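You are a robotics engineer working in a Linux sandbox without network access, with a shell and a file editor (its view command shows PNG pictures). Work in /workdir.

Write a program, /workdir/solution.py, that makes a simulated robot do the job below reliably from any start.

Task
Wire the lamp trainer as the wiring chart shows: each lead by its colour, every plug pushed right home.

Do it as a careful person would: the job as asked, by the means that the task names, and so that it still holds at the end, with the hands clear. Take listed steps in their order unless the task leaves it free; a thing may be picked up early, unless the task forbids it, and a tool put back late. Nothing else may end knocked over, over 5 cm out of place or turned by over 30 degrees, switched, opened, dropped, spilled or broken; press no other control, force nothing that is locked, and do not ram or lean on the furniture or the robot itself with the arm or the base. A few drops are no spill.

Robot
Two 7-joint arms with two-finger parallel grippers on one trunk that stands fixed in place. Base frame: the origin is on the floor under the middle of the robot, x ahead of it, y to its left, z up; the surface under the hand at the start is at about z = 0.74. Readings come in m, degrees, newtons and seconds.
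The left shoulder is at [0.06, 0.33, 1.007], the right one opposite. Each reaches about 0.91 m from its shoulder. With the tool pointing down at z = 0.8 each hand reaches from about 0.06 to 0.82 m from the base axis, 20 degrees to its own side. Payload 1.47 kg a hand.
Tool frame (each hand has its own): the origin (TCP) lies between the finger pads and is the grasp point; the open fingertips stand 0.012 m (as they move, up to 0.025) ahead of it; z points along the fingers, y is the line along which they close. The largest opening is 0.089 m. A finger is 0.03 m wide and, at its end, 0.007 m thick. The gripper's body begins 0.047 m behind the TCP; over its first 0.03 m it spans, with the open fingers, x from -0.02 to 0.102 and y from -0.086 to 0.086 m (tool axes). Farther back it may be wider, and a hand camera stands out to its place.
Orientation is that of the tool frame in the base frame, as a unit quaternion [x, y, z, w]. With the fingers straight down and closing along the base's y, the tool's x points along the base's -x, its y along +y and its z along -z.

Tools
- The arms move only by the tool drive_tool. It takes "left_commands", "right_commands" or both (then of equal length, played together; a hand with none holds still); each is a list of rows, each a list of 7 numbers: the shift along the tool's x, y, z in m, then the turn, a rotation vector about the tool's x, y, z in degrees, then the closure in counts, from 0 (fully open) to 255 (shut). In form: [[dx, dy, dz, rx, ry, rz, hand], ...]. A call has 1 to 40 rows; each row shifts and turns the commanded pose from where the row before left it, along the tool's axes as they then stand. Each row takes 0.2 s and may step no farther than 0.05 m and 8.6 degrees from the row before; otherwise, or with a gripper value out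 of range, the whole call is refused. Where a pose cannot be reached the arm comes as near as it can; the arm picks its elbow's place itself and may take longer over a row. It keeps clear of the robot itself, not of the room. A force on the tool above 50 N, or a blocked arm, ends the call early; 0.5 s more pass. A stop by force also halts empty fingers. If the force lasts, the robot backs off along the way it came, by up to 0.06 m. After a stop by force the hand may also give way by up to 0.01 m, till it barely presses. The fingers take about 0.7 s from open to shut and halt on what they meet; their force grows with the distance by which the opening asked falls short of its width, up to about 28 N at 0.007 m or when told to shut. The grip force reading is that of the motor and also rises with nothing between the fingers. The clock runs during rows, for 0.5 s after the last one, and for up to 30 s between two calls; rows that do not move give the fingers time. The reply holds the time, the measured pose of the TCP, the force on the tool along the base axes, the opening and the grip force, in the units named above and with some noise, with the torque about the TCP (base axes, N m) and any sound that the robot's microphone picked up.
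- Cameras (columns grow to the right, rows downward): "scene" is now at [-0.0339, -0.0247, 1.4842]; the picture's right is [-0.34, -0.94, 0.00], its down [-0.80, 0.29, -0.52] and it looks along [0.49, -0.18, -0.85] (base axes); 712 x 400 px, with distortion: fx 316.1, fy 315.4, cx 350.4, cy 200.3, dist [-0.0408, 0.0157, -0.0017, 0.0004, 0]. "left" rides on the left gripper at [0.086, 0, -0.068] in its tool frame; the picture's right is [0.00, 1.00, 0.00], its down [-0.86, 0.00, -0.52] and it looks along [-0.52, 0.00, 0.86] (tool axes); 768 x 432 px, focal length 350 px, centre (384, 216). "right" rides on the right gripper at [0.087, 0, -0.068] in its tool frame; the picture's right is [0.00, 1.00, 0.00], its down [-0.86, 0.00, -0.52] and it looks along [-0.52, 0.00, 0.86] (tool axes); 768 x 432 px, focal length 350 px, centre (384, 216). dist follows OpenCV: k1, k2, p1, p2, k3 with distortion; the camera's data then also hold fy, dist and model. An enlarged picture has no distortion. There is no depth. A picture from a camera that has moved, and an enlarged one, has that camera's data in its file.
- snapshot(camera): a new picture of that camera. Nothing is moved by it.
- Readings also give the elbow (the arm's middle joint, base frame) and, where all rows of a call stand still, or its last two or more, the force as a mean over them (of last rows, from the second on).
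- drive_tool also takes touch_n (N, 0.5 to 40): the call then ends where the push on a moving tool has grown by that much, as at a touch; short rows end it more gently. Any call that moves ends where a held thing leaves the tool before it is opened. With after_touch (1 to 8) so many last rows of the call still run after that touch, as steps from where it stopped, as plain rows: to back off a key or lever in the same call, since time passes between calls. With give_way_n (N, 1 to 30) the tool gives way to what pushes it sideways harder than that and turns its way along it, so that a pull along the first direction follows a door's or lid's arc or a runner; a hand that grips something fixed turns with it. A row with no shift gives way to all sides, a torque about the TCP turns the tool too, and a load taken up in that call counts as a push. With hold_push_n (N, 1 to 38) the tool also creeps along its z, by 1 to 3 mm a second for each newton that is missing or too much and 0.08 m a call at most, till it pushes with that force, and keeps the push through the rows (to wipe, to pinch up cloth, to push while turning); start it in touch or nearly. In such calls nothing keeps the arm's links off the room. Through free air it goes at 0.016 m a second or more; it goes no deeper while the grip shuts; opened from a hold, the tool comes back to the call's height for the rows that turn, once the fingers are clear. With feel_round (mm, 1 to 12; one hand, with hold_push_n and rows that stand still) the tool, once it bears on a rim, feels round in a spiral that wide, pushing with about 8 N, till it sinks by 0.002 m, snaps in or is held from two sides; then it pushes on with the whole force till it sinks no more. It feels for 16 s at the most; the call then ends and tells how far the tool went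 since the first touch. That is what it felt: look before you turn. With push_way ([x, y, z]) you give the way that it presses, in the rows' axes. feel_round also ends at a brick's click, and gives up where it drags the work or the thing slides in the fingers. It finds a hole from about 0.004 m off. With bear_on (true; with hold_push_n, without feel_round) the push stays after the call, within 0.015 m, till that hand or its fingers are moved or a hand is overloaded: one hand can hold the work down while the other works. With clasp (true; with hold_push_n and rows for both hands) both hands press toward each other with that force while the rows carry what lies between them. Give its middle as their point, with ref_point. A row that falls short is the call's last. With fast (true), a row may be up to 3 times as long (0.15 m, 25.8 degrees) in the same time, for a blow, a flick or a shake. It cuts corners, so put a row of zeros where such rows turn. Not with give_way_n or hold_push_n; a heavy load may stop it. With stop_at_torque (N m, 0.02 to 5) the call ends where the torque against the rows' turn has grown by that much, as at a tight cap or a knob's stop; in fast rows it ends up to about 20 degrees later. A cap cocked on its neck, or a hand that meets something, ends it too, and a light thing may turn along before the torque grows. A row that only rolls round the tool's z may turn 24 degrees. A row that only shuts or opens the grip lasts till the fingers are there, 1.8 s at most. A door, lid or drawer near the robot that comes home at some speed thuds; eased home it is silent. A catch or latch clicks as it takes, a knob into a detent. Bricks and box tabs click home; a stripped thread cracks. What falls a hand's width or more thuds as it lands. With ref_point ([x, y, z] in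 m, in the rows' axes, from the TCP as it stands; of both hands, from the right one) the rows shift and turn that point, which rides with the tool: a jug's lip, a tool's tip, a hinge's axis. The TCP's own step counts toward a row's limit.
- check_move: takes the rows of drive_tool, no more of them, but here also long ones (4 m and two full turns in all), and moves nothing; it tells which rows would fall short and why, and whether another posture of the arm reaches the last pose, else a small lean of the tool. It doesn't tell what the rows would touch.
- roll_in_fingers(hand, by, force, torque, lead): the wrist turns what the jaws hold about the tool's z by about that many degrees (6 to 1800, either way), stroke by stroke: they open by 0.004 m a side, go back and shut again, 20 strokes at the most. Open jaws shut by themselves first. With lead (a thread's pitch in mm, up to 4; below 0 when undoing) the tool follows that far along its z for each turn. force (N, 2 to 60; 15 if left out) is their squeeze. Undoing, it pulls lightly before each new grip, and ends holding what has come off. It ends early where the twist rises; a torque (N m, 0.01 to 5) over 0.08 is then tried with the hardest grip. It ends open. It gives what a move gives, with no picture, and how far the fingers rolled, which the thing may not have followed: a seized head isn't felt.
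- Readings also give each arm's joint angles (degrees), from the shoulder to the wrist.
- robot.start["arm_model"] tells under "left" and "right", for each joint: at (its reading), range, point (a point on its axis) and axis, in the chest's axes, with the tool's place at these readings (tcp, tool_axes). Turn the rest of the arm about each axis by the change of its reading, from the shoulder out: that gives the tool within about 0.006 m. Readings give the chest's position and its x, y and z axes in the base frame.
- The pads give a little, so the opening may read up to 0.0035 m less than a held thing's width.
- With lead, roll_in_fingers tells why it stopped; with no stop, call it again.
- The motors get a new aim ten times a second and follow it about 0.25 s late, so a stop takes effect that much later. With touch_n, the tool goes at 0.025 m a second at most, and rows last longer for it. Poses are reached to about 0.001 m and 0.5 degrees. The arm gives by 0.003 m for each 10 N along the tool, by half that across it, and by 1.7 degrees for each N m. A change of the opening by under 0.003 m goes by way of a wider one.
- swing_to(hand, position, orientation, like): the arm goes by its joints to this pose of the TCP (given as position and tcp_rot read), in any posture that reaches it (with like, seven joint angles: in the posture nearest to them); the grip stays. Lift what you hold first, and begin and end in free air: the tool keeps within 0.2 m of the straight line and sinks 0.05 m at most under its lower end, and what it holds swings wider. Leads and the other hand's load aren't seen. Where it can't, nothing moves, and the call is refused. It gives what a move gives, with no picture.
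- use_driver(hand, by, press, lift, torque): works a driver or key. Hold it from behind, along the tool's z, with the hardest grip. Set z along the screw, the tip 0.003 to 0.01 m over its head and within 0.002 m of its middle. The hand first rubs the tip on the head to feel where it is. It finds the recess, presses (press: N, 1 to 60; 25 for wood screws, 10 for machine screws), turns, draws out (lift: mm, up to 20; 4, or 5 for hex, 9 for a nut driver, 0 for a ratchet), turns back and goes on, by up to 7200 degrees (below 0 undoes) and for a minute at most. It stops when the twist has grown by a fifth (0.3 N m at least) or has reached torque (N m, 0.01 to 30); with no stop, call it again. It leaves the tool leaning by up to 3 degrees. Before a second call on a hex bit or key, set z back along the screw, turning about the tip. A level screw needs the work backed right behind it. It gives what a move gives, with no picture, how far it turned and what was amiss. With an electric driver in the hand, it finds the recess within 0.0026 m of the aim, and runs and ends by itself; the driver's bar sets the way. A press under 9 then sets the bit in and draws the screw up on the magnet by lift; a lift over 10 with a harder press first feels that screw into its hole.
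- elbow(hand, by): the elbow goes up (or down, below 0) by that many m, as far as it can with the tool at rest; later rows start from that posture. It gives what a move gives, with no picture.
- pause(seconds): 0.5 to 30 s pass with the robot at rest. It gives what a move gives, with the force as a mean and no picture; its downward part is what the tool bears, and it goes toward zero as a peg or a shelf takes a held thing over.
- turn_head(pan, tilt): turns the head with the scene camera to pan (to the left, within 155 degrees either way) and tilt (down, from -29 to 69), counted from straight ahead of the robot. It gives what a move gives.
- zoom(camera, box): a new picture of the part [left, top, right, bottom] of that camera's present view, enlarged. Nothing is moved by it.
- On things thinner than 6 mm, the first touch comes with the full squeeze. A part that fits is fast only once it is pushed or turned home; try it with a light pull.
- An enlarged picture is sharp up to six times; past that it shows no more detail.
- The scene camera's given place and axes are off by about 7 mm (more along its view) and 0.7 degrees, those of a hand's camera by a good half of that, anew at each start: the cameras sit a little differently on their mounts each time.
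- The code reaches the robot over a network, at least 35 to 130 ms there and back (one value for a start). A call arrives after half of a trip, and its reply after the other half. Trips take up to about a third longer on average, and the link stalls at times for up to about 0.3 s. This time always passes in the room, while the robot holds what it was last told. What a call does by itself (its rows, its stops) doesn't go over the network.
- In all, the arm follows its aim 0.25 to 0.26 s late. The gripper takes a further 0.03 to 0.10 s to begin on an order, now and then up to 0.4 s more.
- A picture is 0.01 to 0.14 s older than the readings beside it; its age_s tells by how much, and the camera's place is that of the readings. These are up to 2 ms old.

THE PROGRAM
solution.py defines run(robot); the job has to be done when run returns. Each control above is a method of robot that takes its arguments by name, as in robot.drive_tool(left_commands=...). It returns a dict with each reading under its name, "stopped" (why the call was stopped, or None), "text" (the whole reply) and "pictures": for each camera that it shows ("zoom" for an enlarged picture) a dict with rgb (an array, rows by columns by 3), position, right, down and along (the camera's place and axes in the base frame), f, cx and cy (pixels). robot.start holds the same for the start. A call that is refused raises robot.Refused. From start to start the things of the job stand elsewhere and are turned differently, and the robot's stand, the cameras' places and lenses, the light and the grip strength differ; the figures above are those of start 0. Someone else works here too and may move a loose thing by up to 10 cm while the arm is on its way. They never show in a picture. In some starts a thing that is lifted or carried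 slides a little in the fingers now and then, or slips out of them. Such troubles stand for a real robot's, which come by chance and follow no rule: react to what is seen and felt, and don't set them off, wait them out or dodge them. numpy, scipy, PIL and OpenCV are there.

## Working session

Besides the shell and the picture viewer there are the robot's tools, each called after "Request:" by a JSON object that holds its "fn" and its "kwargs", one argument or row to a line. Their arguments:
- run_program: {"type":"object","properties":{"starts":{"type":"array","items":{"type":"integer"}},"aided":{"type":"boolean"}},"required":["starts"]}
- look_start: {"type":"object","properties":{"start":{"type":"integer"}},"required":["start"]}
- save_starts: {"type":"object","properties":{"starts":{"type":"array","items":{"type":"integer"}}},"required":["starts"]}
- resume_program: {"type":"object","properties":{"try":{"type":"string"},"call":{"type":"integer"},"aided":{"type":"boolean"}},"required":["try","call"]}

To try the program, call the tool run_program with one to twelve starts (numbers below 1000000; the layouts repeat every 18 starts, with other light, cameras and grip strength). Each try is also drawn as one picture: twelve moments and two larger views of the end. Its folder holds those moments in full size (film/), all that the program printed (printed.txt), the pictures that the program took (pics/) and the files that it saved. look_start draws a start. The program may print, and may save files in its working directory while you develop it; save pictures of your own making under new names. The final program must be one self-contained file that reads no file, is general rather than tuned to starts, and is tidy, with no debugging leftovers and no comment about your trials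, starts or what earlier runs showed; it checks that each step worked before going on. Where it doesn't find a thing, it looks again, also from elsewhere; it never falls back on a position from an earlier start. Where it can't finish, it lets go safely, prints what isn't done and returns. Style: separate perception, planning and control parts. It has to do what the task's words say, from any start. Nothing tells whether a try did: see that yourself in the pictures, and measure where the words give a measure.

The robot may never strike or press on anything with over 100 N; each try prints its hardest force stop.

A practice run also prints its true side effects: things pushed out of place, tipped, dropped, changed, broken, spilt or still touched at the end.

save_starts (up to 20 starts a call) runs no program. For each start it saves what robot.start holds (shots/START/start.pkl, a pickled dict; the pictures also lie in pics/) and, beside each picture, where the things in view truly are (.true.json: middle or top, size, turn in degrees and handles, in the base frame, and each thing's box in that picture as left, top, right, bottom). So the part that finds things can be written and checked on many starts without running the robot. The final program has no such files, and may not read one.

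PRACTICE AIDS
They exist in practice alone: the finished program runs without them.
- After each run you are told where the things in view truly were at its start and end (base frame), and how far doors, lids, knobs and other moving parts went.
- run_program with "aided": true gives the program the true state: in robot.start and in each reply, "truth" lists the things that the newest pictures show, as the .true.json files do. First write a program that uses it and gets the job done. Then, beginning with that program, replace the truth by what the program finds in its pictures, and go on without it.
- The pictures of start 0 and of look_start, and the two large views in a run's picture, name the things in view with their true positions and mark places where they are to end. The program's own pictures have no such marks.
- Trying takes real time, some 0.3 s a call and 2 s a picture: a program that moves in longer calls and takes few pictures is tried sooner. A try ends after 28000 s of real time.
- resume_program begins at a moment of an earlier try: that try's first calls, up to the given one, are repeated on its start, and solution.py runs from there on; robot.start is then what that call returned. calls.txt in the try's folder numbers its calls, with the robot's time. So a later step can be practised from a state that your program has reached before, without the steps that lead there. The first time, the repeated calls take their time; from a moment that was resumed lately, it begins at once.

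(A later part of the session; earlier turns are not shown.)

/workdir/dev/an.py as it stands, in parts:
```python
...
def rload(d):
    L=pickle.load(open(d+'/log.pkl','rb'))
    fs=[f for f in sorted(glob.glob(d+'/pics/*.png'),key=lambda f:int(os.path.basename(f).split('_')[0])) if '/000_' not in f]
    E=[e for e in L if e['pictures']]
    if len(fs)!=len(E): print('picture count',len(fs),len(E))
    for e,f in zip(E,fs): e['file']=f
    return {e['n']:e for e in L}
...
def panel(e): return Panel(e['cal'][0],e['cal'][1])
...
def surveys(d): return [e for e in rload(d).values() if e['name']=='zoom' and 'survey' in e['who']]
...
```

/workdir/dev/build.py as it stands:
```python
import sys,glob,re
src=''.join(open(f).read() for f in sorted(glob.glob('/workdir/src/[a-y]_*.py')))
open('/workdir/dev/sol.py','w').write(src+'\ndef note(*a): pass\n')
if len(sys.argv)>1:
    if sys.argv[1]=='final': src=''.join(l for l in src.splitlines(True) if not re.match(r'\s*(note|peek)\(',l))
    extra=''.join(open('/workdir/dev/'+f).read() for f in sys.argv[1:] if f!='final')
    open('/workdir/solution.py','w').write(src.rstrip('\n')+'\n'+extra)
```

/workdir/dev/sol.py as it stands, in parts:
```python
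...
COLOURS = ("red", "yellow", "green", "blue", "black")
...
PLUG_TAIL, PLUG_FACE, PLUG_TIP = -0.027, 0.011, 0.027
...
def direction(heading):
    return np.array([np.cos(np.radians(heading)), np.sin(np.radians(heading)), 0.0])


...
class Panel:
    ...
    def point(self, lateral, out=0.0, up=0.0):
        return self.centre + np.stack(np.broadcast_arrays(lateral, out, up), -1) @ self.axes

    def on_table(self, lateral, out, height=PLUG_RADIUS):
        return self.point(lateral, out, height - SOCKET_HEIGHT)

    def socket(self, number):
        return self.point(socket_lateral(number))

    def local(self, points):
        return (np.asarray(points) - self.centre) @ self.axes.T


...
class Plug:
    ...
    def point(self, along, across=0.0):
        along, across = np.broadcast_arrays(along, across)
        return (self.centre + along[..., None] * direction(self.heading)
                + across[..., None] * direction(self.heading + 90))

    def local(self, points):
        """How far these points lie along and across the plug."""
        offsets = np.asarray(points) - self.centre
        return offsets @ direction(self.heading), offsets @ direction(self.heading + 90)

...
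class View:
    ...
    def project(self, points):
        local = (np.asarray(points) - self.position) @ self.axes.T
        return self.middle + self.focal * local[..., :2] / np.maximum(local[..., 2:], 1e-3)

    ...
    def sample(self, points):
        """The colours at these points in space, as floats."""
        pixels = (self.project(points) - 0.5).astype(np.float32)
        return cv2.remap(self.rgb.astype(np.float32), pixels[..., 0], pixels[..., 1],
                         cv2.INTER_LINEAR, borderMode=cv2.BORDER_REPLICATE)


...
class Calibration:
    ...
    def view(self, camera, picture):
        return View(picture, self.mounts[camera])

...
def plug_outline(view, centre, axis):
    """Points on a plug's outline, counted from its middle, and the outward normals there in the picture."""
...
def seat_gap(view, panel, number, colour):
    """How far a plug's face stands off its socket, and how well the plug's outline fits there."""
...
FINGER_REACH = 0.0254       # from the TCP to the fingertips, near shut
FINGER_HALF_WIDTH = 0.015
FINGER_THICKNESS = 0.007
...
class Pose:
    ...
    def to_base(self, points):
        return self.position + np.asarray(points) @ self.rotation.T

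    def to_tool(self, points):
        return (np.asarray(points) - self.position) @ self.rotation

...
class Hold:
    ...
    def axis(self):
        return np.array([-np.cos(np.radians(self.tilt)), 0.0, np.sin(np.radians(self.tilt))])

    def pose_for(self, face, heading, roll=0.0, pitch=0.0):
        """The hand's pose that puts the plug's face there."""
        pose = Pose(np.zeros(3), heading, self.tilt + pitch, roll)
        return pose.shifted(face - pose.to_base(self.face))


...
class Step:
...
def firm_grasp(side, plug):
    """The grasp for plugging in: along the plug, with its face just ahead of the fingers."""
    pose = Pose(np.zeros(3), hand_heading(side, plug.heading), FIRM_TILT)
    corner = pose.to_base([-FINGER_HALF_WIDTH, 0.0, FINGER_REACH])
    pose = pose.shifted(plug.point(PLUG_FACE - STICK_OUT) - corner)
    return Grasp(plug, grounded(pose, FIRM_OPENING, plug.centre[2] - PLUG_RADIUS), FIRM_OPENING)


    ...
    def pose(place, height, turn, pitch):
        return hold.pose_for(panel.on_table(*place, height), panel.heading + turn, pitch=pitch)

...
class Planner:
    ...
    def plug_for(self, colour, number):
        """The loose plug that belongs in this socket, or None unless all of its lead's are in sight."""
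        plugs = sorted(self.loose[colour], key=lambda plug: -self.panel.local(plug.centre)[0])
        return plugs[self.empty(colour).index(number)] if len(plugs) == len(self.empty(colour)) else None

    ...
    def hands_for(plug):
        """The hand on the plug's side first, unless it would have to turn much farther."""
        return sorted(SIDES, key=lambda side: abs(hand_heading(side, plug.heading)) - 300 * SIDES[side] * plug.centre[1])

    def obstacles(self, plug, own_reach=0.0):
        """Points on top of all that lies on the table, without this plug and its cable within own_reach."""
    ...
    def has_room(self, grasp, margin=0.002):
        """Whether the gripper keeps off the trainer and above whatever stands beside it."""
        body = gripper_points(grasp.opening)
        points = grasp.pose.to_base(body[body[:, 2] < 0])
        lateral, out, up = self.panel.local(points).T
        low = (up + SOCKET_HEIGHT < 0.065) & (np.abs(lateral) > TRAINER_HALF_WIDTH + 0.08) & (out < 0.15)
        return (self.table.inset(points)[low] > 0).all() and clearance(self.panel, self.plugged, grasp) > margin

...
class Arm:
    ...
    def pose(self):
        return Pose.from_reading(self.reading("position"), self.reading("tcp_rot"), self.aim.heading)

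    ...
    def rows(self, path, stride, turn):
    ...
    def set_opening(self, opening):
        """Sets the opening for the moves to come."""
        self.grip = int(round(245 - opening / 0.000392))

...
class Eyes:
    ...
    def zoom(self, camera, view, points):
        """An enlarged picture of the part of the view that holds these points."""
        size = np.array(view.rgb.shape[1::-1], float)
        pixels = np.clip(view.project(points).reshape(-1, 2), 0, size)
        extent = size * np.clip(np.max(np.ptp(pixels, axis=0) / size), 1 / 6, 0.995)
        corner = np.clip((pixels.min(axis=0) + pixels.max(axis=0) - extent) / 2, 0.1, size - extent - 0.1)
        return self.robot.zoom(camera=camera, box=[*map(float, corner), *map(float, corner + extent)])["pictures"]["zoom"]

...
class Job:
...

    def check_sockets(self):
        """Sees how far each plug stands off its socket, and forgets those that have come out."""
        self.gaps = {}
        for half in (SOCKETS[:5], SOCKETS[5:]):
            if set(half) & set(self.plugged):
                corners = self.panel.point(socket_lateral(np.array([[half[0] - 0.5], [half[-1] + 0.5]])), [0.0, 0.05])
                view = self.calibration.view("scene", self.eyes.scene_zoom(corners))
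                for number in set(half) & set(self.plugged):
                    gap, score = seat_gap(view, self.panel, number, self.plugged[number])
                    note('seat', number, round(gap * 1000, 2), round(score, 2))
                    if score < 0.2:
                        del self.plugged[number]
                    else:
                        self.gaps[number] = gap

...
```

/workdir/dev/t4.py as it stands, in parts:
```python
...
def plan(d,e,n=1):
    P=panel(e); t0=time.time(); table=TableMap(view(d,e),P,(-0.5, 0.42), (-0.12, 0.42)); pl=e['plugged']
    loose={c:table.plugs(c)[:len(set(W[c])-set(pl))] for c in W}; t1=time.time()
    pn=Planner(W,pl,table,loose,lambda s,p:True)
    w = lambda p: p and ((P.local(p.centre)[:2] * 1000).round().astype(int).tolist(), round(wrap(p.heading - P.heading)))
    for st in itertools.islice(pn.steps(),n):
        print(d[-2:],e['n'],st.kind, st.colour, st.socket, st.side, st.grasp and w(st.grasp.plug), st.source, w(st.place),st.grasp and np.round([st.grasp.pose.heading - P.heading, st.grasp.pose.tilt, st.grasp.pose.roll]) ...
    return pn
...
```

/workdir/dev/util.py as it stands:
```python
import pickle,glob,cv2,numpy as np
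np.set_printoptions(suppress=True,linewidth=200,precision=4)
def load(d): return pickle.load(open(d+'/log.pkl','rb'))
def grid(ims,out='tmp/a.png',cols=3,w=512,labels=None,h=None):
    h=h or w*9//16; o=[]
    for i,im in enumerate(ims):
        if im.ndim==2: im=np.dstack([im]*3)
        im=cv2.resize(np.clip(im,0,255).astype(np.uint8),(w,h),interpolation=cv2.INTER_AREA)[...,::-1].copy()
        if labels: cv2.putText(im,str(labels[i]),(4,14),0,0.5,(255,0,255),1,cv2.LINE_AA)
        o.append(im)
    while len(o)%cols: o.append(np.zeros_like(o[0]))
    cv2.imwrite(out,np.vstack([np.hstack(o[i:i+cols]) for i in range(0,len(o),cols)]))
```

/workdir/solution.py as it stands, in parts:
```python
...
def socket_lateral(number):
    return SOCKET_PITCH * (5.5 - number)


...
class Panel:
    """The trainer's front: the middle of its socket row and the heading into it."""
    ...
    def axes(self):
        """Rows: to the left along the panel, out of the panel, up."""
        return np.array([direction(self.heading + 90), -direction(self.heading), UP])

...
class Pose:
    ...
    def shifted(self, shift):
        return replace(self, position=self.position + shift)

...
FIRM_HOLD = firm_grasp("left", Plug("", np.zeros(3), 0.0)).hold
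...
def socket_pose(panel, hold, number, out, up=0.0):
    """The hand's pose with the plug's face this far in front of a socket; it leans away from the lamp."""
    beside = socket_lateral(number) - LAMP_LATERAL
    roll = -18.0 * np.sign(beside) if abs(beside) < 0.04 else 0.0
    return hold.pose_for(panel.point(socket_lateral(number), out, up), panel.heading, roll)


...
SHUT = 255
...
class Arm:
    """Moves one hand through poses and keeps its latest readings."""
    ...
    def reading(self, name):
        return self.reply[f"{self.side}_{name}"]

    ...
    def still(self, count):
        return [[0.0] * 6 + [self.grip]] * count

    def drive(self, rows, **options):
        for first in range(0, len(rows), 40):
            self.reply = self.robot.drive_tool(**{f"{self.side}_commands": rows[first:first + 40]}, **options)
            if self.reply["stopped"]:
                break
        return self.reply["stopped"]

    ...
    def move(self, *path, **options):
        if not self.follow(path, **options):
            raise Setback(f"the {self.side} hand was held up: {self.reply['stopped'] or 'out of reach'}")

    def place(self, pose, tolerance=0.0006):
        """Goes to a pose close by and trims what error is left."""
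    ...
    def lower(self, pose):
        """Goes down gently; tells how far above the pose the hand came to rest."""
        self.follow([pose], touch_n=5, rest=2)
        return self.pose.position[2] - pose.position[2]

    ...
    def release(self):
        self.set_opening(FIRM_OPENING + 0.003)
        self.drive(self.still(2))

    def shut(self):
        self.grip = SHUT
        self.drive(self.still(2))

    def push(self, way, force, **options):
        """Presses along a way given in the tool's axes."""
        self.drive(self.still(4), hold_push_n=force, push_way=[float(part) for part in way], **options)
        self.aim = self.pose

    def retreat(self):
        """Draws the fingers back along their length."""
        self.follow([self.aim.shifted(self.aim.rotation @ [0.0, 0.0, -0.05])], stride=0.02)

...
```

View /workdir/runs/010_start6/film.png

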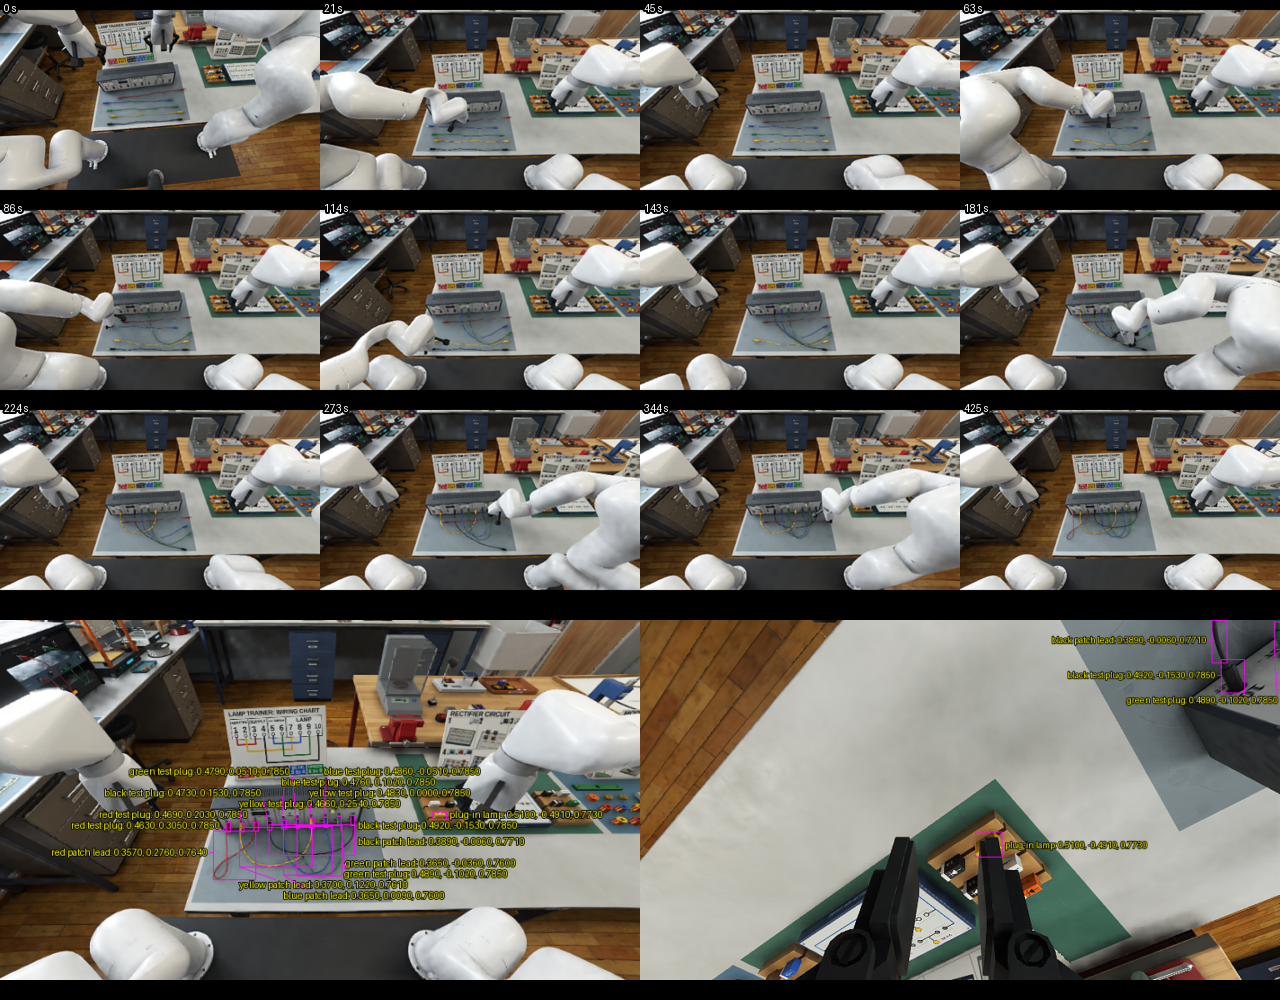

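```bash
cd /workdir && cat > dev/q12.py <<'E'
from an import *
import sys,re
for d in sorted(glob.glob('runs/'+sys.argv[1])):
    L=rload(d); last={}; s=''
    steps=[(int(m[1]),m[2]) for m in (re.match(r'\[(\d+)\] -- .*?(red|yellow|green|blue|black) ',l) for l in open(d+'/notes.txt')) if m]
    for e in L.values():
        if not e.get('truth') or e['name']!='zoom' or not('survey' in e['who'] or 'find_trainer' in e['who']): continue
        col=([None]+[c for n,c in steps if n<e['n']])[-1]
        for c in COLOURS:
            P=np.array([t['centre'] for t in e['truth'] if t['name']==c+' test plug'])
            if len(P)!=2: continue
            if c in last and c!=col:
                m=np.linalg.norm(P[:,None]-last[c][None],axis=2).min(1).max()
                if m>0.008: s+=' [%d %s %dmm while %s]'%(e['n'],c,m*1000,col)
            last[c]=P
    print(d,s)
E
./py dev/q12.py '010_*' | cut -c1-400; cat dev/t4.py
```

```text
runs/010_start0  [178 black 14mm while blue] [198 black 15mm while green]
runs/010_start1  [87 red 73mm while blue] [87 black 59mm while blue] [141 green 8mm while black] [177 green 20mm while yellow]
runs/010_start10  [147 green 14mm while yellow]
runs/010_start11  [104 black 15mm while yellow] [168 blue 9mm while yellow]
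runs/010_start13 
runs/010_start14  [126 red 23mm while yellow] [126 blue 17mm while yellow] [147 red 43mm while yellow] [147 blue 9mm while yellow]
runs/010_start4  [85 red 33mm while blue] [165 red 11mm while blue]
runs/010_start5  [140 green 10mm while yellow] [157 green 14mm while yellow] [174 green 23mm while yellow]
runs/010_start6 
runs/010_start7 
runs/010_start8  [171 red 18mm while blue] [171 green 35mm while blue]
runs/010_start9 
from an import *
import sys,time
W={'red': (1, 3), 'yellow': (2, 7), 'green': (6, 9), 'blue': (5, 8), 'black': (4, 10)}
def plan(d,e,n=1):
    P=panel(e); t0=time.time(); table=TableMap(view(d,e),P,(-0.5, 0.42), (-0.12, 0.42)); pl=e['plugged']
    loose={c:table.plugs(c)[:len(set(W[c])-set(pl))] for c in W}; t1=time.time()
    pn=Planner(W,pl,table,loose,lambda s,p:True)
    w = lambda p: p and ((P.local(p.centre)[:2] * 1000).round().astype(int).tolist(), round(wrap(p.heading - P.heading)))
    for st in itertools.islice(pn.steps(),n):
        print(d[-2:],e['n'],st.kind, st.colour, st.socket, st.side, st.grasp and w(st.grasp.plug), st.source, w(st.place),st.grasp and np.round([st.grasp.pose.heading - P.heading, st.grasp.pose.tilt, st.grasp.pose.roll]).tolist(),round(t1-t0,1),round(time.time()-t1,1))
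    return pn
if __name__=='__main__':
  for d in sys.argv[1:]:
    d='runs/'+d
    for e in surveys(d): plan(d,e)
```

```bash
cd /workdir && cat > dev/q13.py <<'E'
from t4 import *
import sys,re
tiles=[]
for a in sys.argv[1:]:
    s,n=a.split(':'); d='runs/'+s; n=int(n)
    line=[l for l in open(d+'/notes.txt') if l.startswith('[%d] --'%n)][0]
    col,num=re.search(r'(red|yellow|green|blue|black) (\d+)',line).groups()
    e=[e for e in surveys(d) if e['n']<=n][-1]
    pn=plan(d,e); p=pn.plug_for(col,int(num)); P=pn.panel; v=view(d,e)
    c=P.local(p.centre); S=np.arange(-0.08,0.08,0.0005)
    img=v.sample(P.on_table(c[0]-S[None,:],c[1]+S[:,None])).astype(np.uint8).copy()
    px=lambda q:tuple(np.round([(c[0]-P.local(q)[0]+0.08)/0.0005,(P.local(q)[1]-c[1]+0.08)/0.0005]).astype(int).tolist())
    ob=pn.obstacles(p); al,ac=p.local(ob); cross=(np.abs(al)<PLUG_TIP-0.004)&(np.abs(ac)<0.012)
    g=firm_grasp(pn.hands_for(p)[0],p); x,y,z=g.pose.to_tool(ob).T
    und=(np.abs(x)<FINGER_HALF_WIDTH+0.001)&(z<FINGER_REACH)&(np.abs(y)<g.opening/2+FINGER_THICKNESS+0.001)
    for q in ob[cross]: cv2.circle(img,px(q),1,(255,0,255),-1)
    for q in ob[und]: cv2.circle(img,px(q),1,(0,255,255),-1)
    cv2.polylines(img,[np.array([px(g.pose.to_base([a*0.016,b*(g.opening/2+0.008),0.02])) for a,b in((1,1),(1,-1),(-1,-1),(-1,1))])],True,(255,255,255))
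    cv2.putText(img,'%s c%d u%d room %d'%(a[4:],cross.sum(),und.sum(),pn.has_room(g,0.003)),(3,14),0,0.45,(255,255,255))
    tiles.append(img)
while len(tiles)%4: tiles.append(tiles[0]*0)
cv2.imwrite('tmp/q13.png',np.vstack([np.hstack(tiles[i:i+4]) for i in range(0,len(tiles),4)])[...,::-1])
E
./py dev/q13.py 010_start13:262 010_start13:277 010_start13:294 010_start13:335 010_start10:115 010_start10:131 010_start10:148 010_start11:135 010_start5:141 010_start5:158 010_start5:194 010_start5:213 010_start1:213 010_start8:172 010_start11:297 010_start8:267 >/dev/null
```

```text
(no output)
```

View /workdir/tmp/q13.png

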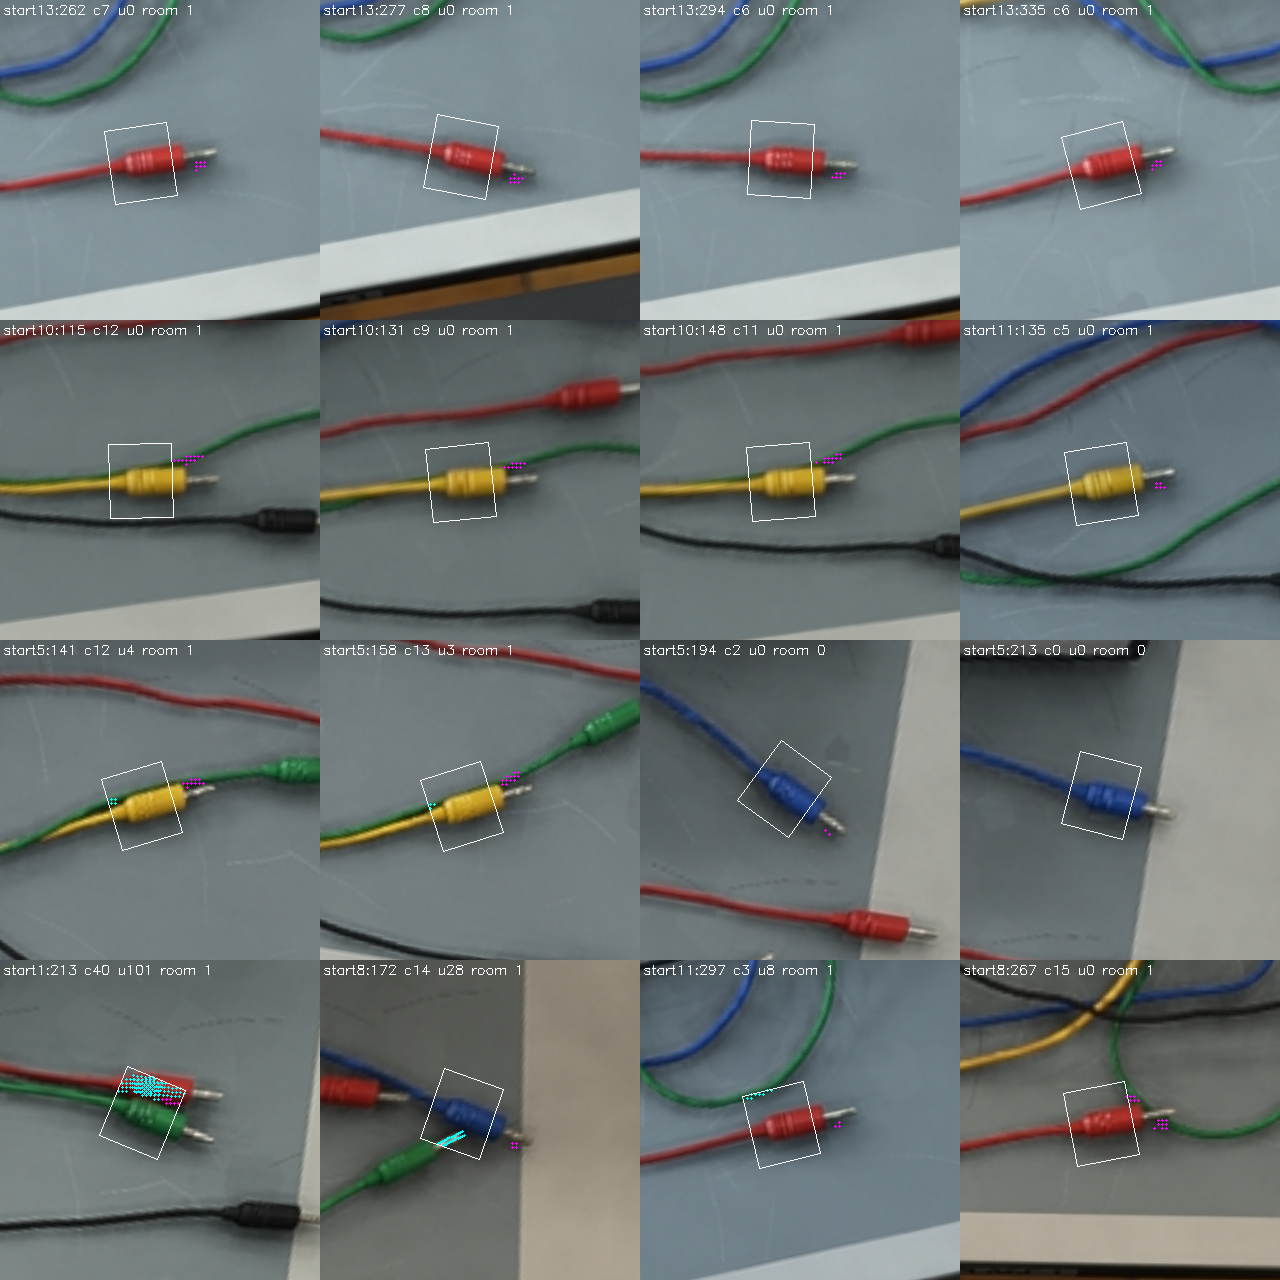

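```bash
cd /workdir && cat > dev/e5.py <<'E'


def note(*a): pass
def run(robot):
    np.set_printoptions(suppress=True, precision=1)
    P = Panel(np.array(CEN), HEAD)
    arm = Arm(robot, 'right'); arm.grip = SHUT
    def say(what):
        p = arm.pose
        print(what, (1000 * (P.local(p.to_base(FIRM_HOLD.face)) - (socket_lateral(6), 0, 0))), np.array([p.heading - P.heading, p.tilt, p.roll]), arm.reading('force'), arm.reading('width'), arm.reply['clock'],
              [l[:110] for l in arm.reply['text'].split('\n') if l.startswith(('heard', 'stopped', 'the right'))])
    say('start')
    arm.push(FIRM_HOLD.axis, 15.0, give_way_n=2.0); say('give way')
    arm.push(FIRM_HOLD.axis, 15.0, give_way_n=2.0); say('give way')
    arm.push(FIRM_HOLD.axis, 15.0, feel_round=2.0); say('feel')
    arm.push(FIRM_HOLD.axis, 15.0); say('plain')
    arm.drive(arm.still(3)); say('rest')
    for k, opts in enumerate([dict(give_way_n=2.0), dict(feel_round=2.0), {}, dict(give_way_n=2.0), dict(feel_round=2.0)]):
        arm.move(arm.aim.shifted(P.axes[1] * 0.0075), stride=0.002, rest=2); say('pulled')
        arm.release(); arm.retreat()
        pose = socket_pose(P, FIRM_HOLD, 6, 0.008); pose = pose.shifted(pose.rotation @ [0, 0, 0.005])
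        arm.place(pose.shifted(pose.rotation @ [0.0, 0.0, -0.03])); arm.lower(pose); arm.shut(); say('shut')
        arm.push(FIRM_HOLD.axis, 15.0, **opts); say(str(opts))
        arm.push(FIRM_HOLD.axis, 12.0); say('plain')
    arm.release(); arm.retreat()
E
./py - <<'E'
from an import *
e=rload('runs/010_start1')[324]; open('dev/e5c.py','w').write('CEN=%r\nHEAD=%r\n'%(e['cal'][0].tolist(),e['cal'][1]))
E
./py dev/build.py e5c.py e5.py; tail -3 solution.py; cat py
```

```text
        arm.push(FIRM_HOLD.axis, 15.0, **opts); say(str(opts))
        arm.push(FIRM_HOLD.axis, 12.0); say('plain')
    arm.release(); arm.retreat()
#!/bin/bash
cd /workdir; PYTHONPATH=$PYTHONPATH:/workdir/dev python3 "$@"
```

Request:
{"fn": "resume_program", "kwargs": {
  "try": "010_start1",
  "call": 324
}}

```text
start 1: the program ran to its end; ended at 689 s after 56 calls; force stops 1, the hardest at 50 N; side effects: none; picture: runs/011_start1/film.png
truly, at the start (base frame, m): red patch lead middle [0.435, 0.0, 0.742]; red test plug middle [0.439, 0.229, 0.746], turned 179.0 degrees; red test plug middle [0.439, -0.231, 0.746], turned 172.0 degrees; yellow patch lead middle [0.354, -0.066, 0.742]; yellow test plug middle [0.363, 0.166, 0.746], turned -31.0 degrees; yellow test plug middle [0.346, -0.297, 0.746], turned 88.0 degrees; black patch lead middle [0.416, -0.077, 0.743]; black test plug middle [0.46, 0.15, 0.746], turned -5.0 degrees; black test plug middle [0.381, -0.306, 0.746], turned 5.0 degrees; blue patch lead middle [0.471, 0.011, 0.742]; blue test plug middle [0.472, 0.243, 0.746], turned -50.0 degrees; blue test plug middle [0.47, -0.221, 0.746], turned 20.0 degrees; green patch lead middle [0.393, 0.025, 0.743]; green test plug middle [0.379,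 0.256, 0.746], turned -96.0 degrees; green test plug middle [0.407, -0.207, 0.746], turned -87.0 degrees; lamp trainer middle [0.592, -0.012, 0.807], turned -82.0 degrees
truly, at the end (base frame, m): red patch lead middle [0.427, -0.002, 0.742]; red test plug middle [0.366, 0.222, 0.746], turned -2.0 degrees; red test plug middle [0.454, -0.231, 0.746], turned 157.0 degrees; yellow patch lead middle [0.431, 0.011, 0.759]; yellow test plug middle [0.518, 0.158, 0.785], turned -176.0 degrees; yellow test plug middle [0.551, -0.095, 0.785], turned 115.0 degrees; black patch lead middle [0.462, -0.105, 0.759]; black test plug middle [0.531, 0.057, 0.785], turned -92.0 degrees; black test plug middle [0.572, -0.246, 0.785], turned -93.0 degrees; blue patch lead middle [0.439, -0.052, 0.768]; blue test plug middle [0.538, 0.006, 0.785], turned -84.0 degrees; blue test plug middle [0.558, -0.145, 0.785], turned -82.0 degrees; green patch lead middle [0.379, -0.156, 0.746]; green test plug middle [0.529, -0.049, 0.748], turned -64.0 degrees; green test plug middle [0.381, -0.357, 0.746], turned 17.0 degrees; lamp trainer middle [0.592, -0.012, 0.807], turned -82.0 degrees
start [0.3 5.2 1.9] [ 0.4  9.  -0.2] [-1.6, -0.4, -0.6] 0.0121 557.2 ['the right tool went since the first touch: [0.0102, 0.0019, 0.0026]', 'stopped in row 4 (right hand): it sank and bears again, or is held from two sides; the commanded pose is now t']
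give way [0.3 5.1 1.4] [ 0.5  8.1 -0.3] [-13.9, -3.4, 3.4] 0.0121 558.5 []
give way [0.2 5.1 1.5] [ 0.6  8.  -0.5] [-16.6, -3.3, 2.5] 0.0121 559.9 []
feel [0.6 4.7 1.4] [-0.1  8.1  0.2] [-8.7, -4.2, -0.3] 0.0121 576.7 ['the right tool went since the first touch: [0.0002, 0.0003, -0.0002]']
plain [0.6 4.7 1.3] [0.  8.  0.4] [-14.5, -6.4, 2.7] 0.0121 578.0 []
rest [0.6 4.7 1.3] [0.  8.  0.4] [-14.1, -6.1, 2.0] 0.0121 579.2 []
pulled [0.5 9.9 1.7] [-0.1  8.1  0.6] [3.6, -1.8, -4.3] 0.0121 582.8 []
shut [ 0.1  7.5 -5.1] [ 0.3 12.3  0.2] [-0.3, 2.7, 0.5] 0.0121 592.2 []
{'give_way_n': 2.0} [ 0.3  0.7 -4.9] [ 0.4 11.5 -0.1] [-13.1, -1.0, 5.3] 0.0121 593.6 []
plain [ 0.3  0.6 -4.9] [ 0.3 11.6 -0.1] [-12.2, -1.8, 5.3] 0.0121 595.0 []
pulled [-1.4 10.4 -4.2] [ 0.1 11.8 -0.1] [-1.1, 1.3, -0.5] 0.0121 598.5 []
shut [-1.3  7.7 -4.2] [-0.4 12.3 -0.2] [-0.5, 0.4, -1.0] 0.0002 608.3 []
{'feel_round': 2.0} [ 0.2 -5.5 -4.8] [ 0.2 11.6  2.4] [-6.5, 1.5, 0.7] 0.0002 626.2 ['the right tool went since the first touch: [0.0002, -0.0001, 0.0008]']
plain [ 0.2 -5.5 -4.8] [ 0.1 11.3  2.3] [-11.7, 0.8, 3.4] 0.0002 627.6 []
pulled [-0.1  2.3 -4.6] [ 0.  11.2  2.4] [0.4, 0.5, -0.1] 0.0002 631.4 []
shut [-0.8  6.2 -4.3] [ 0.2 11.9  0. ] [0.5, 0.6, 0.4] 0.0 639.0 []
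{} [-1.3 -5.5 -5.6] [ 0.2 10.8 -0.3] [-17.5, -4.5, 7.2] 0.0 640.4 []
plain [-1.3 -5.5 -5.5] [ 0.1 11.1 -0.3] [-10.7, -3.6, 4.0] 0.0 641.8 []
pulled [-0.2 -3.3 -4.3] [ 0.2 11.7  0.2] [-0.5, -0.1, 0.8] 0.0 643.5 []
shut [-0.7  6.6 -4.2] [ 0.1 12.2 -0.4] [0.2, -0.5, 0.3] 0.0 650.8 []
{'give_way_n': 2.0} [-1.  -5.6 -5.6] [ 0.3 11.1 -0.7] [-18.3, -5.5, 7.0] 0.0 652.2 []
plain [-1.  -5.6 -5.6] [ 0.2 11.3 -0.5] [-12.6, -4.1, 4.7] 0.0 653.6 []
pulled [-0.7  2.4 -5.6] [ 0.2 11.3 -0.5] [0.9, 0.1, 0.6] 0.0 657.1 []
shut [-0.1  7.8 -5.6] [-0.2 12.2  0. ] [0.5, -0.4, -0.4] 0.0 665.7 []
{'feel_round': 2.0} [-0.  -5.4 -6.3] [-0.4 11.4 -0.1] [-7.1, -3.3, 0.1] 0.0 683.7 ['the right tool went since the first touch: [0.0001, 0.0006, 0.0001]']
plain [-0.1 -5.4 -6.3] [-0.5 11.5 -0.6] [-12.3, -5.5, 3.7] 0.0 685.1 []
```

```bash
cd /workdir && cat > dev/e6.py <<'E'


def note(*a): pass
def run(robot):
    np.set_printoptions(suppress=True, precision=1)
    P = Panel(np.array(CEN), HEAD)
    arm = Arm(robot, 'right'); arm.grip = SHUT
    def say(what):
        p = arm.pose
        print(what, (1000 * (P.local(p.to_base(FIRM_HOLD.face)) - (socket_lateral(6), 0, 0))), np.array([p.heading - P.heading, p.tilt, p.roll]), arm.reading('force'), arm.reading('width'), arm.reply['clock'],
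              [l[:60] for l in arm.reply['text'].split('\n') if l.startswith(('heard', 'stopped', 'the right'))])
    for k, (opening, pull, force) in enumerate([(0.008, 0.007, 13), (0.0065, 0.009, 13), (0.009, 0.004, 13), (0.008, 0.008, 10), (0.008, 0, 13)]):
        arm.release(); arm.retreat()
        pose = socket_pose(P, FIRM_HOLD, 6, 0.043, -0.009)
        arm.place(pose.shifted(pose.rotation @ [0.0, 0.0, -0.035])); arm.lower(pose); say('down')
        arm.set_opening(opening); arm.drive(arm.still(2)); say('astride')
        arm.push(FIRM_HOLD.axis, force); say('push')
        arm.push(FIRM_HOLD.axis, force); say('push')
        if not pull: break
        arm.release(); arm.retreat()
        pose = socket_pose(P, FIRM_HOLD, 6, 0.002, -0.004)
        arm.place(pose.shifted(pose.rotation @ [0.0, 0.0, -0.03])); arm.lower(pose); arm.shut()
        arm.move(arm.aim.shifted(P.axes[1] * pull), stride=0.002, rest=2); say('pulled')
    arm.release(); arm.retreat()
E
./py dev/build.py e5c.py e6.py
```

```text
(no output)
```

Request:
{"fn": "resume_program", "kwargs": {
  "try": "010_start1",
  "call": 324
}}

```text
start 1: the program ran to its end; ended at 668 s after 77 calls; force stops 0; side effects: none; picture: runs/012_start1/film.png
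truly, at the start (base frame, m): red patch lead middle [0.435, 0.0, 0.742]; red test plug middle [0.439, 0.229, 0.746], turned 179.0 degrees; red test plug middle [0.439, -0.231, 0.746], turned 172.0 degrees; yellow patch lead middle [0.354, -0.066, 0.742]; yellow test plug middle [0.363, 0.166, 0.746], turned -31.0 degrees; yellow test plug middle [0.346, -0.297, 0.746], turned 88.0 degrees; black patch lead middle [0.416, -0.077, 0.743]; black test plug middle [0.46, 0.15, 0.746], turned -5.0 degrees; black test plug middle [0.381, -0.306, 0.746], turned 5.0 degrees; blue patch lead middle [0.471, 0.011, 0.742]; blue test plug middle [0.472, 0.243, 0.746], turned -50.0 degrees; blue test plug middle [0.47, -0.221, 0.746], turned 20.0 degrees; green patch lead middle [0.393, 0.025, 0.743]; green test plug middle [0.379, 0.256, 0.746], turned -96.0 degrees; green test plug middle [0.407, -0.207, 0.746], turned -87.0 degrees; lamp trainer middle [0.592, -0.012, 0.807], turned -82.0 degrees
truly, at the end (base frame, m): red patch lead middle [0.427, -0.002, 0.742]; red test plug middle [0.366, 0.222, 0.746], turned -2.0 degrees; red test plug middle [0.454, -0.231, 0.746], turned 157.0 degrees; yellow patch lead middle [0.431, 0.011, 0.759]; yellow test plug middle [0.517, 0.158, 0.785], turned -167.0 degrees; yellow test plug middle [0.551, -0.095, 0.785], turned 108.0 degrees; black patch lead middle [0.462, -0.105, 0.759]; black test plug middle [0.531, 0.057, 0.785], turned -92.0 degrees; black test plug middle [0.572, -0.246, 0.785], turned -88.0 degrees; blue patch lead middle [0.439, -0.052, 0.768]; blue test plug middle [0.538, 0.006, 0.785], turned -83.0 degrees; blue test plug middle [0.558, -0.145, 0.785], turned -82.0 degrees; green patch lead middle [0.378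, -0.156, 0.746]; green test plug middle [0.527, -0.047, 0.747], turned -64.0 degrees; green test plug middle [0.381, -0.357, 0.746], turned 18.0 degrees; lamp trainer middle [0.592, -0.012, 0.807], turned -82.0 degrees
down [ 0.9 43.1 -9. ] [-0.1 12.  -0.1] [-0.9, 0.5, -0.1] 0.0253 567.4 []
astride [ 0.8 43.1 -9. ] [-0.1 12.  -0.1] [-0.7, -0.2, 0.8] 0.0097 568.6 []
push [  1.   28.8 -12.5] [ 0.1 11.  -0.3] [-11.7, -2.7, 1.6] 0.0097 570.0 []
push [  1.2  28.7 -12.9] [-0.  10.9 -0.4] [-13.1, -2.8, 1.1] 0.0097 571.3 []
pulled [ 0.6  8.3 -3.1] [-0.3 11.8  0.1] [0.9, -2.4, -0.4] 0.0118 583.0 []
down [ 0.  44.4 -9.3] [ 0.3 11.9  0.1] [1.0, 0.1, -0.7] 0.0255 590.9 []
astride [ 0.  44.4 -9.2] [ 0.3 11.9  0.1] [0.5, -0.2, -0.7] 0.01 592.0 []
push [-0.1 23.2 -9.6] [ 0.3 11.9 -0. ] [0.1, 0.0, 0.2] 0.01 593.4 []
push [ 0.7  0.6 -9.1] [ 0.3 11.9  0.1] [0.0, 0.0, 0.5] 0.01 594.8 []
pulled [ 0.1 11.4 -3.7] [-0.2 12.2  0. ] [0.2, 1.0, 0.1] 0.0002 606.4 []
down [-0.7 43.5 -8.8] [-0.2 12.2  0. ] [0.1, -0.3, 0.2] 0.0249 615.4 []
astride [-0.7 43.5 -8.8] [-0.2 12.2  0. ] [-0.3, -0.3, 0.0] 0.011 616.6 []
push [-0.7 22.3 -8.5] [-0.2 12.2  0. ] [0.4, 0.3, -0.5] 0.011 618.0 []
push [-0.9  0.5 -8.3] [-0.2 12.1  0. ] [0.4, 0.1, 0.6] 0.011 619.4 []
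pulled [-1.   5.8 -3.4] [ 0.3 12.2 -0. ] [0.1, -0.2, 0.4] 0.0 628.0 []
down [-1.  42.9 -9.5] [ 0.3 12.2 -0. ] [-0.1, -0.1, -0.2] 0.0248 637.0 []
astride [ -1.   43.1 -10.5] [ 0.3 12.2 -0. ] [-1.1, 0.5, 0.4] 0.0108 638.2 []
push [-0.3 26.8 -9.8] [ 0.3 12.1 -0. ] [-0.8, -0.1, -0.6] 0.0108 639.7 []
push [ -0.6   9.3 -10.2] [ 0.3 12.1 -0. ] [-1.2, 0.9, -0.2] 0.0108 641.0 []
pulled [ 0.3 10.5 -3.7] [-0.3 12.2  0. ] [0.4, 0.8, 0.1] 0.0 654.2 []
down [ 0.7 44.2 -7.6] [-0.3 12.2  0. ] [0.8, -1.0, -0.2] 0.0248 662.1 []
astride [ 0.7 44.2 -7.5] [-0.3 12.2  0. ] [0.0, 0.4, 0.2] 0.0112 663.3 []
push [ 0.1 22.1 -7.5] [-0.3 12.1  0. ] [-0.9, -0.1, 0.5] 0.0112 664.7 []
push [ 1.1  0.6 -7.5] [-0.3 12.1  0. ] [-0.6, 0.2, -0.3] 0.0112 666.0 []
```

```bash
cd /workdir && cat > dev/e6.py <<'E'


def note(*a): pass
def run(robot):
    np.set_printoptions(suppress=True, precision=1)
    P = Panel(np.array(CEN), HEAD)
    arm = Arm(robot, 'right'); arm.grip = SHUT
    def say(what):
        p = arm.pose
        r = robot.zoom(camera='right', box=[234, 200, 534, 369])
        T = [t for t in r['truth'] if t['name'] == 'green test plug']
        t = min(T, key=lambda t: np.linalg.norm(np.array(t['centre']) - P.socket(6))) if T else None
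        print(what, (1000 * (P.local(p.to_base(FIRM_HOLD.face)) - (socket_lateral(6), 0, 0))), np.array([p.heading - P.heading, p.tilt, p.roll]), arm.reading('force'), arm.reading('width'),
              [l[:60] for l in arm.reply['text'].split('\n') if l.startswith(('heard', 'stopped', 'the right'))],
              t and ((1000 * (P.local(t['centre']) - (socket_lateral(6), 0.01, 0))), t['tilt'], t['foot_top_z']))
    say('start')
    for k, (opening, force) in enumerate([(0.007, 13), (0.007, 20)]):
        arm.release(); say('released'); arm.retreat()
        pose = socket_pose(P, FIRM_HOLD, 6, 0.043, -0.009)
        arm.place(pose.shifted(pose.rotation @ [0.0, 0.0, -0.035])); arm.lower(pose); say('down')
        arm.set_opening(opening); arm.drive(arm.still(2)); say('astride')
        arm.push(FIRM_HOLD.axis, force); say('push')
    arm.release(); arm.retreat(); say('end')
E
./py dev/build.py e5c.py e6.py
```

```text
(no output)
```

Request:
{"fn": "resume_program", "kwargs": {
  "try": "010_start1",
  "call": 324,
  "aided": true
}}

```text
start 1: the program ran to its end; ended at 586 s after 30 calls; force stops 0; side effects: none; picture: runs/013_start1/film.png
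truly, at the start (base frame, m): red patch lead middle [0.435, 0.0, 0.742]; red test plug middle [0.439, 0.229, 0.746], turned 179.0 degrees; red test plug middle [0.439, -0.231, 0.746], turned 172.0 degrees; yellow patch lead middle [0.354, -0.066, 0.742]; yellow test plug middle [0.363, 0.166, 0.746], turned -31.0 degrees; yellow test plug middle [0.346, -0.297, 0.746], turned 88.0 degrees; black patch lead middle [0.416, -0.077, 0.743]; black test plug middle [0.46, 0.15, 0.746], turned -5.0 degrees; black test plug middle [0.381, -0.306, 0.746], turned 5.0 degrees; blue patch lead middle [0.471, 0.011, 0.742]; blue test plug middle [0.472, 0.243, 0.746], turned -50.0 degrees; blue test plug middle [0.47, -0.221, 0.746], turned 20.0 degrees; green patch lead middle [0.393, 0.025, 0.743]; green test plug middle [0.379, 0.256, 0.746], turned -96.0 degrees; green test plug middle [0.407, -0.207, 0.746], turned -87.0 degrees; lamp trainer middle [0.592, -0.012, 0.807], turned -82.0 degrees
truly, at the end (base frame, m): red patch lead middle [0.427, -0.002, 0.742]; red test plug middle [0.366, 0.222, 0.746], turned -2.0 degrees; red test plug middle [0.454, -0.231, 0.746], turned 157.0 degrees; yellow patch lead middle [0.431, 0.011, 0.76]; yellow test plug middle [0.517, 0.158, 0.785], turned -167.0 degrees; yellow test plug middle [0.551, -0.095, 0.785], turned 108.0 degrees; black patch lead middle [0.462, -0.105, 0.759]; black test plug middle [0.531, 0.057, 0.785], turned -92.0 degrees; black test plug middle [0.572, -0.246, 0.785], turned -87.0 degrees; blue patch lead middle [0.439, -0.052, 0.767]; blue test plug middle [0.538, 0.006, 0.785], turned -83.0 degrees; blue test plug middle [0.558, -0.145, 0.785], turned -82.0 degrees; green patch lead middle [0.387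, -0.154, 0.751]; green test plug middle [0.538, -0.045, 0.785], turned -82.0 degrees; green test plug middle [0.381, -0.357, 0.746], turned 19.0 degrees; lamp trainer middle [0.592, -0.012, 0.807], turned -82.0 degrees
start [0.3 5.2 1.9] [ 0.4  9.  -0.2] [-1.6, -0.4, -0.6] 0.0121 ['the right tool went since the first touch: [0.0102, 0.0019, ', 'stopped in row 4 (right hand): it sank and bears again, or i'] (array([0.3, 6.5, 4.5]), 81, [0.776, 0.801])
released [0.3 5.  1.9] [ 0.4  9.1 -0.2] [0.2, -0.4, 1.2] 0.0254 [] (array([ 0.3,  6.5, -0.5]), 92, [0.774, 0.794])
down [  0.1  41.7 -10.4] [-0.2 11.9  0.3] [-0.8, -0.5, 0.0] 0.0254 [] (array([ 0.3,  6.5, -0.5]), 92, [0.774, 0.794])
astride [  0.1  41.8 -10.4] [-0.2 11.9  0.3] [-0.6, 0.2, 0.0] 0.0099 [] (array([ 0.3,  6.5, -0.5]), 92, [0.774, 0.794])
push [  1.2  28.4 -13.8] [ 0. 11. -0.] [-12.0, -3.4, 2.1] 0.0099 [] (array([ 0.3,  6.5, -2.5]), 97, [0.771, 0.794])
released [  1.   28.  -14.1] [ 0.1 10.8 -0.2] [0.0, -0.3, -0.2] 0.0251 [] (array([ 0.3,  6.5, -0.5]), 91, [0.775, 0.794])
down [-0.3 42.  -9.8] [-0.4 12.  -0.1] [0.0, 0.3, 1.0] 0.0251 [] (array([ 0.3,  6.5, -0.5]), 91, [0.775, 0.794])
astride [-0.6 42.2 -9.9] [-0.4 12.  -0.1] [0.4, 0.0, -0.5] 0.0103 [] (array([0.3, 6.5, 0.5]), 91, [0.775, 0.794])
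push [  1.   27.7 -13.4] [-0.  10.8 -0.4] [-13.0, -1.4, 1.5] 0.0103 [] (array([ 1.3,  6.3, -1.5]), 96, [0.772, 0.794])
end [ 1.2 37.4 35.6] [ 0.1 11.1 -0.4] [0.3, 0.0, -0.4] 0.0251 [] (array([0.3, 6.5, 0.5]), 90, [0.776, 0.794])
```

```bash
cd /workdir && cat > dev/e6.py <<'E'


def note(*a): pass
def run(robot):
    np.set_printoptions(suppress=True, precision=1)
    P = Panel(np.array(CEN), HEAD)
    arm = Arm(robot, 'right'); arm.grip = SHUT
    def say(what):
        p = arm.pose
        r = robot.zoom(camera='right', box=[234, 200, 534, 369])
        T = [t for t in r['truth'] if t['name'] == 'green test plug']
        t = min(T, key=lambda t: np.linalg.norm(np.array(t['centre']) - P.socket(6))) if T else None
        print(what, (1000 * (P.local(p.to_base(FIRM_HOLD.face)) - (socket_lateral(6), 0, 0))), np.array([p.heading - P.heading, p.tilt, p.roll]), arm.reading('force'), arm.reading('width'),
              [l[:30] for l in arm.reply['text'].split('\n') if l.startswith(('heard', 'stopped'))],
              t and ((1000 * (P.local(t['centre']) - (socket_lateral(6), 0.01, 0))).round(1).tolist(), t['tilt']))
    def rock(pitches, force, up):
        face = arm.aim.to_base(FIRM_HOLD.face); face[2] = P.centre[2] + up
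        path = [FIRM_HOLD.pose_for(face, P.heading, 0.0, pitch) for pitch in pitches]
        arm.drive(arm.rows(path, 0.01, 1.5), hold_push_n=force, push_way=FIRM_HOLD.axis.tolist()); arm.aim = arm.pose
    rock([0], 12, 0.001); say('0')
    rock([5], 12, 0.001); say('5')
    rock([10], 12, 0.001); say('10')
    rock([0], 12, 0.001); say('0')
    arm.release(); arm.retreat(); say('end')
E
./py dev/build.py e5c.py e6.py
```

```text
(no output)
```

Request:
{"fn": "resume_program", "kwargs": {
  "try": "010_start1",
  "call": 324,
  "aided": true
}}

```text
start 1: the program ran to its end; ended at 567 s after 12 calls; force stops 0; side effects: none; picture: runs/014_start1/film.png
truly, at the start (base frame, m): red patch lead middle [0.435, 0.0, 0.742]; red test plug middle [0.439, 0.229, 0.746], turned 179.0 degrees; red test plug middle [0.439, -0.231, 0.746], turned 172.0 degrees; yellow patch lead middle [0.354, -0.066, 0.742]; yellow test plug middle [0.363, 0.166, 0.746], turned -31.0 degrees; yellow test plug middle [0.346, -0.297, 0.746], turned 88.0 degrees; black patch lead middle [0.416, -0.077, 0.743]; black test plug middle [0.46, 0.15, 0.746], turned -5.0 degrees; black test plug middle [0.381, -0.306, 0.746], turned 5.0 degrees; blue patch lead middle [0.471, 0.011, 0.742]; blue test plug middle [0.472, 0.243, 0.746], turned -50.0 degrees; blue test plug middle [0.47, -0.221, 0.746], turned 20.0 degrees; green patch lead middle [0.393, 0.025, 0.743]; green test plug middle [0.379, 0.256, 0.746], turned -96.0 degrees; green test plug middle [0.407, -0.207, 0.746], turned -87.0 degrees; lamp trainer middle [0.592, -0.012, 0.807], turned -82.0 degrees
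truly, at the end (base frame, m): red patch lead middle [0.427, -0.002, 0.742]; red test plug middle [0.366, 0.222, 0.746], turned -2.0 degrees; red test plug middle [0.454, -0.231, 0.746], turned 157.0 degrees; yellow patch lead middle [0.431, 0.011, 0.76]; yellow test plug middle [0.517, 0.158, 0.785], turned -167.0 degrees; yellow test plug middle [0.551, -0.095, 0.785], turned 108.0 degrees; black patch lead middle [0.462, -0.105, 0.759]; black test plug middle [0.531, 0.057, 0.785], turned -92.0 degrees; black test plug middle [0.572, -0.246, 0.785], turned -88.0 degrees; blue patch lead middle [0.439, -0.052, 0.767]; blue test plug middle [0.538, 0.006, 0.785], turned -83.0 degrees; blue test plug middle [0.558, -0.145, 0.785], turned -82.0 degrees; green patch lead middle [0.391, -0.153, 0.752]; green test plug middle [0.544, -0.044, 0.785], turned -82.0 degrees; green test plug middle [0.381, -0.357, 0.746], turned 18.0 degrees; lamp trainer middle [0.592, -0.012, 0.807], turned -82.0 degrees
0 [0.5 4.9 1.2] [-0.1 11.6  0.2] [-11.4, -3.2, 4.0] 0.0121 [] ([0.3, 6.5, 2.5], 84)
5 [ 0.3  1.5 -0.1] [ 0.  16.8 -0.2] [-5.7, -1.6, 0.9] 0.0121 [] ([-0.1, 3.5, 0.5], 89)
10 [ 0.5 -1.6 -0.6] [-0.  21.1 -0.2] [-11.6, -2.9, 1.2] 0.0121 ['heard: snap'] ([0.5, 0.4, -0.5], 93)
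0 [ 0.4 -1.6 -0.1] [ 0.3 12.7  0.1] [-10.7, -3.4, 0.4] 0.0121 [] ([0.5, 0.4, 1.5], 86)
end [ 0.3  9.  47.6] [ 0.1 12.5 -0.3] [-0.4, -0.3, 0.3] 0.0252 [] ([0.5, 0.4, 0.5], 90)
```

```bash
cd /workdir && cat > dev/q14.py <<'E'
from an import *
import sys
tiles=[]; W={1:'red',3:'red',2:'yellow',7:'yellow',4:'black',10:'black',5:'blue',8:'blue',6:'green',9:'green'}
for s in (0,6,7,13):
    d='runs/010_start%d'%s; L=rload(d); E=[e for e in L.values() if e['name']=='zoom' and 'check_sockets' in e['who']]
    row=[]
    for e,n in ((E[-2],4),(E[-1],10),(E[-1],7),(E[1],4)):
        v=view(d,e); P=panel(e); c=P.point(socket_lateral(n),PLUG_FACE); px=v.project(c)
        M=np.array([[3,0,160-3*px[0]],[0,3,130-3*px[1]]]); img=cv2.warpAffine(v.rgb,M,(320,260),flags=cv2.INTER_CUBIC)
        img=np.clip(255*(img/255.)**0.7,0,255).astype(np.uint8)
        pts,_=plug_outline(v,c,direction(P.heading))
        for q in (v.project(c+pts)-0.5)@M[:,:2].T+M[:,2]: cv2.circle(img,tuple(np.round(q).astype(int).tolist()),0,(255,0,255),-1)
        g,sc=seat_gap(v,P,n,W[n]); cv2.putText(img,'%d/%d %.1f %.2f'%(s,n,g*1000,sc),(3,14),0,0.5,(255,255,255)); row.append(img)
    tiles.append(np.hstack(row))
cv2.imwrite('tmp/q14.png',np.vstack(tiles)[...,::-1])
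E
./py dev/q14.py
```

```text
(no output)
```

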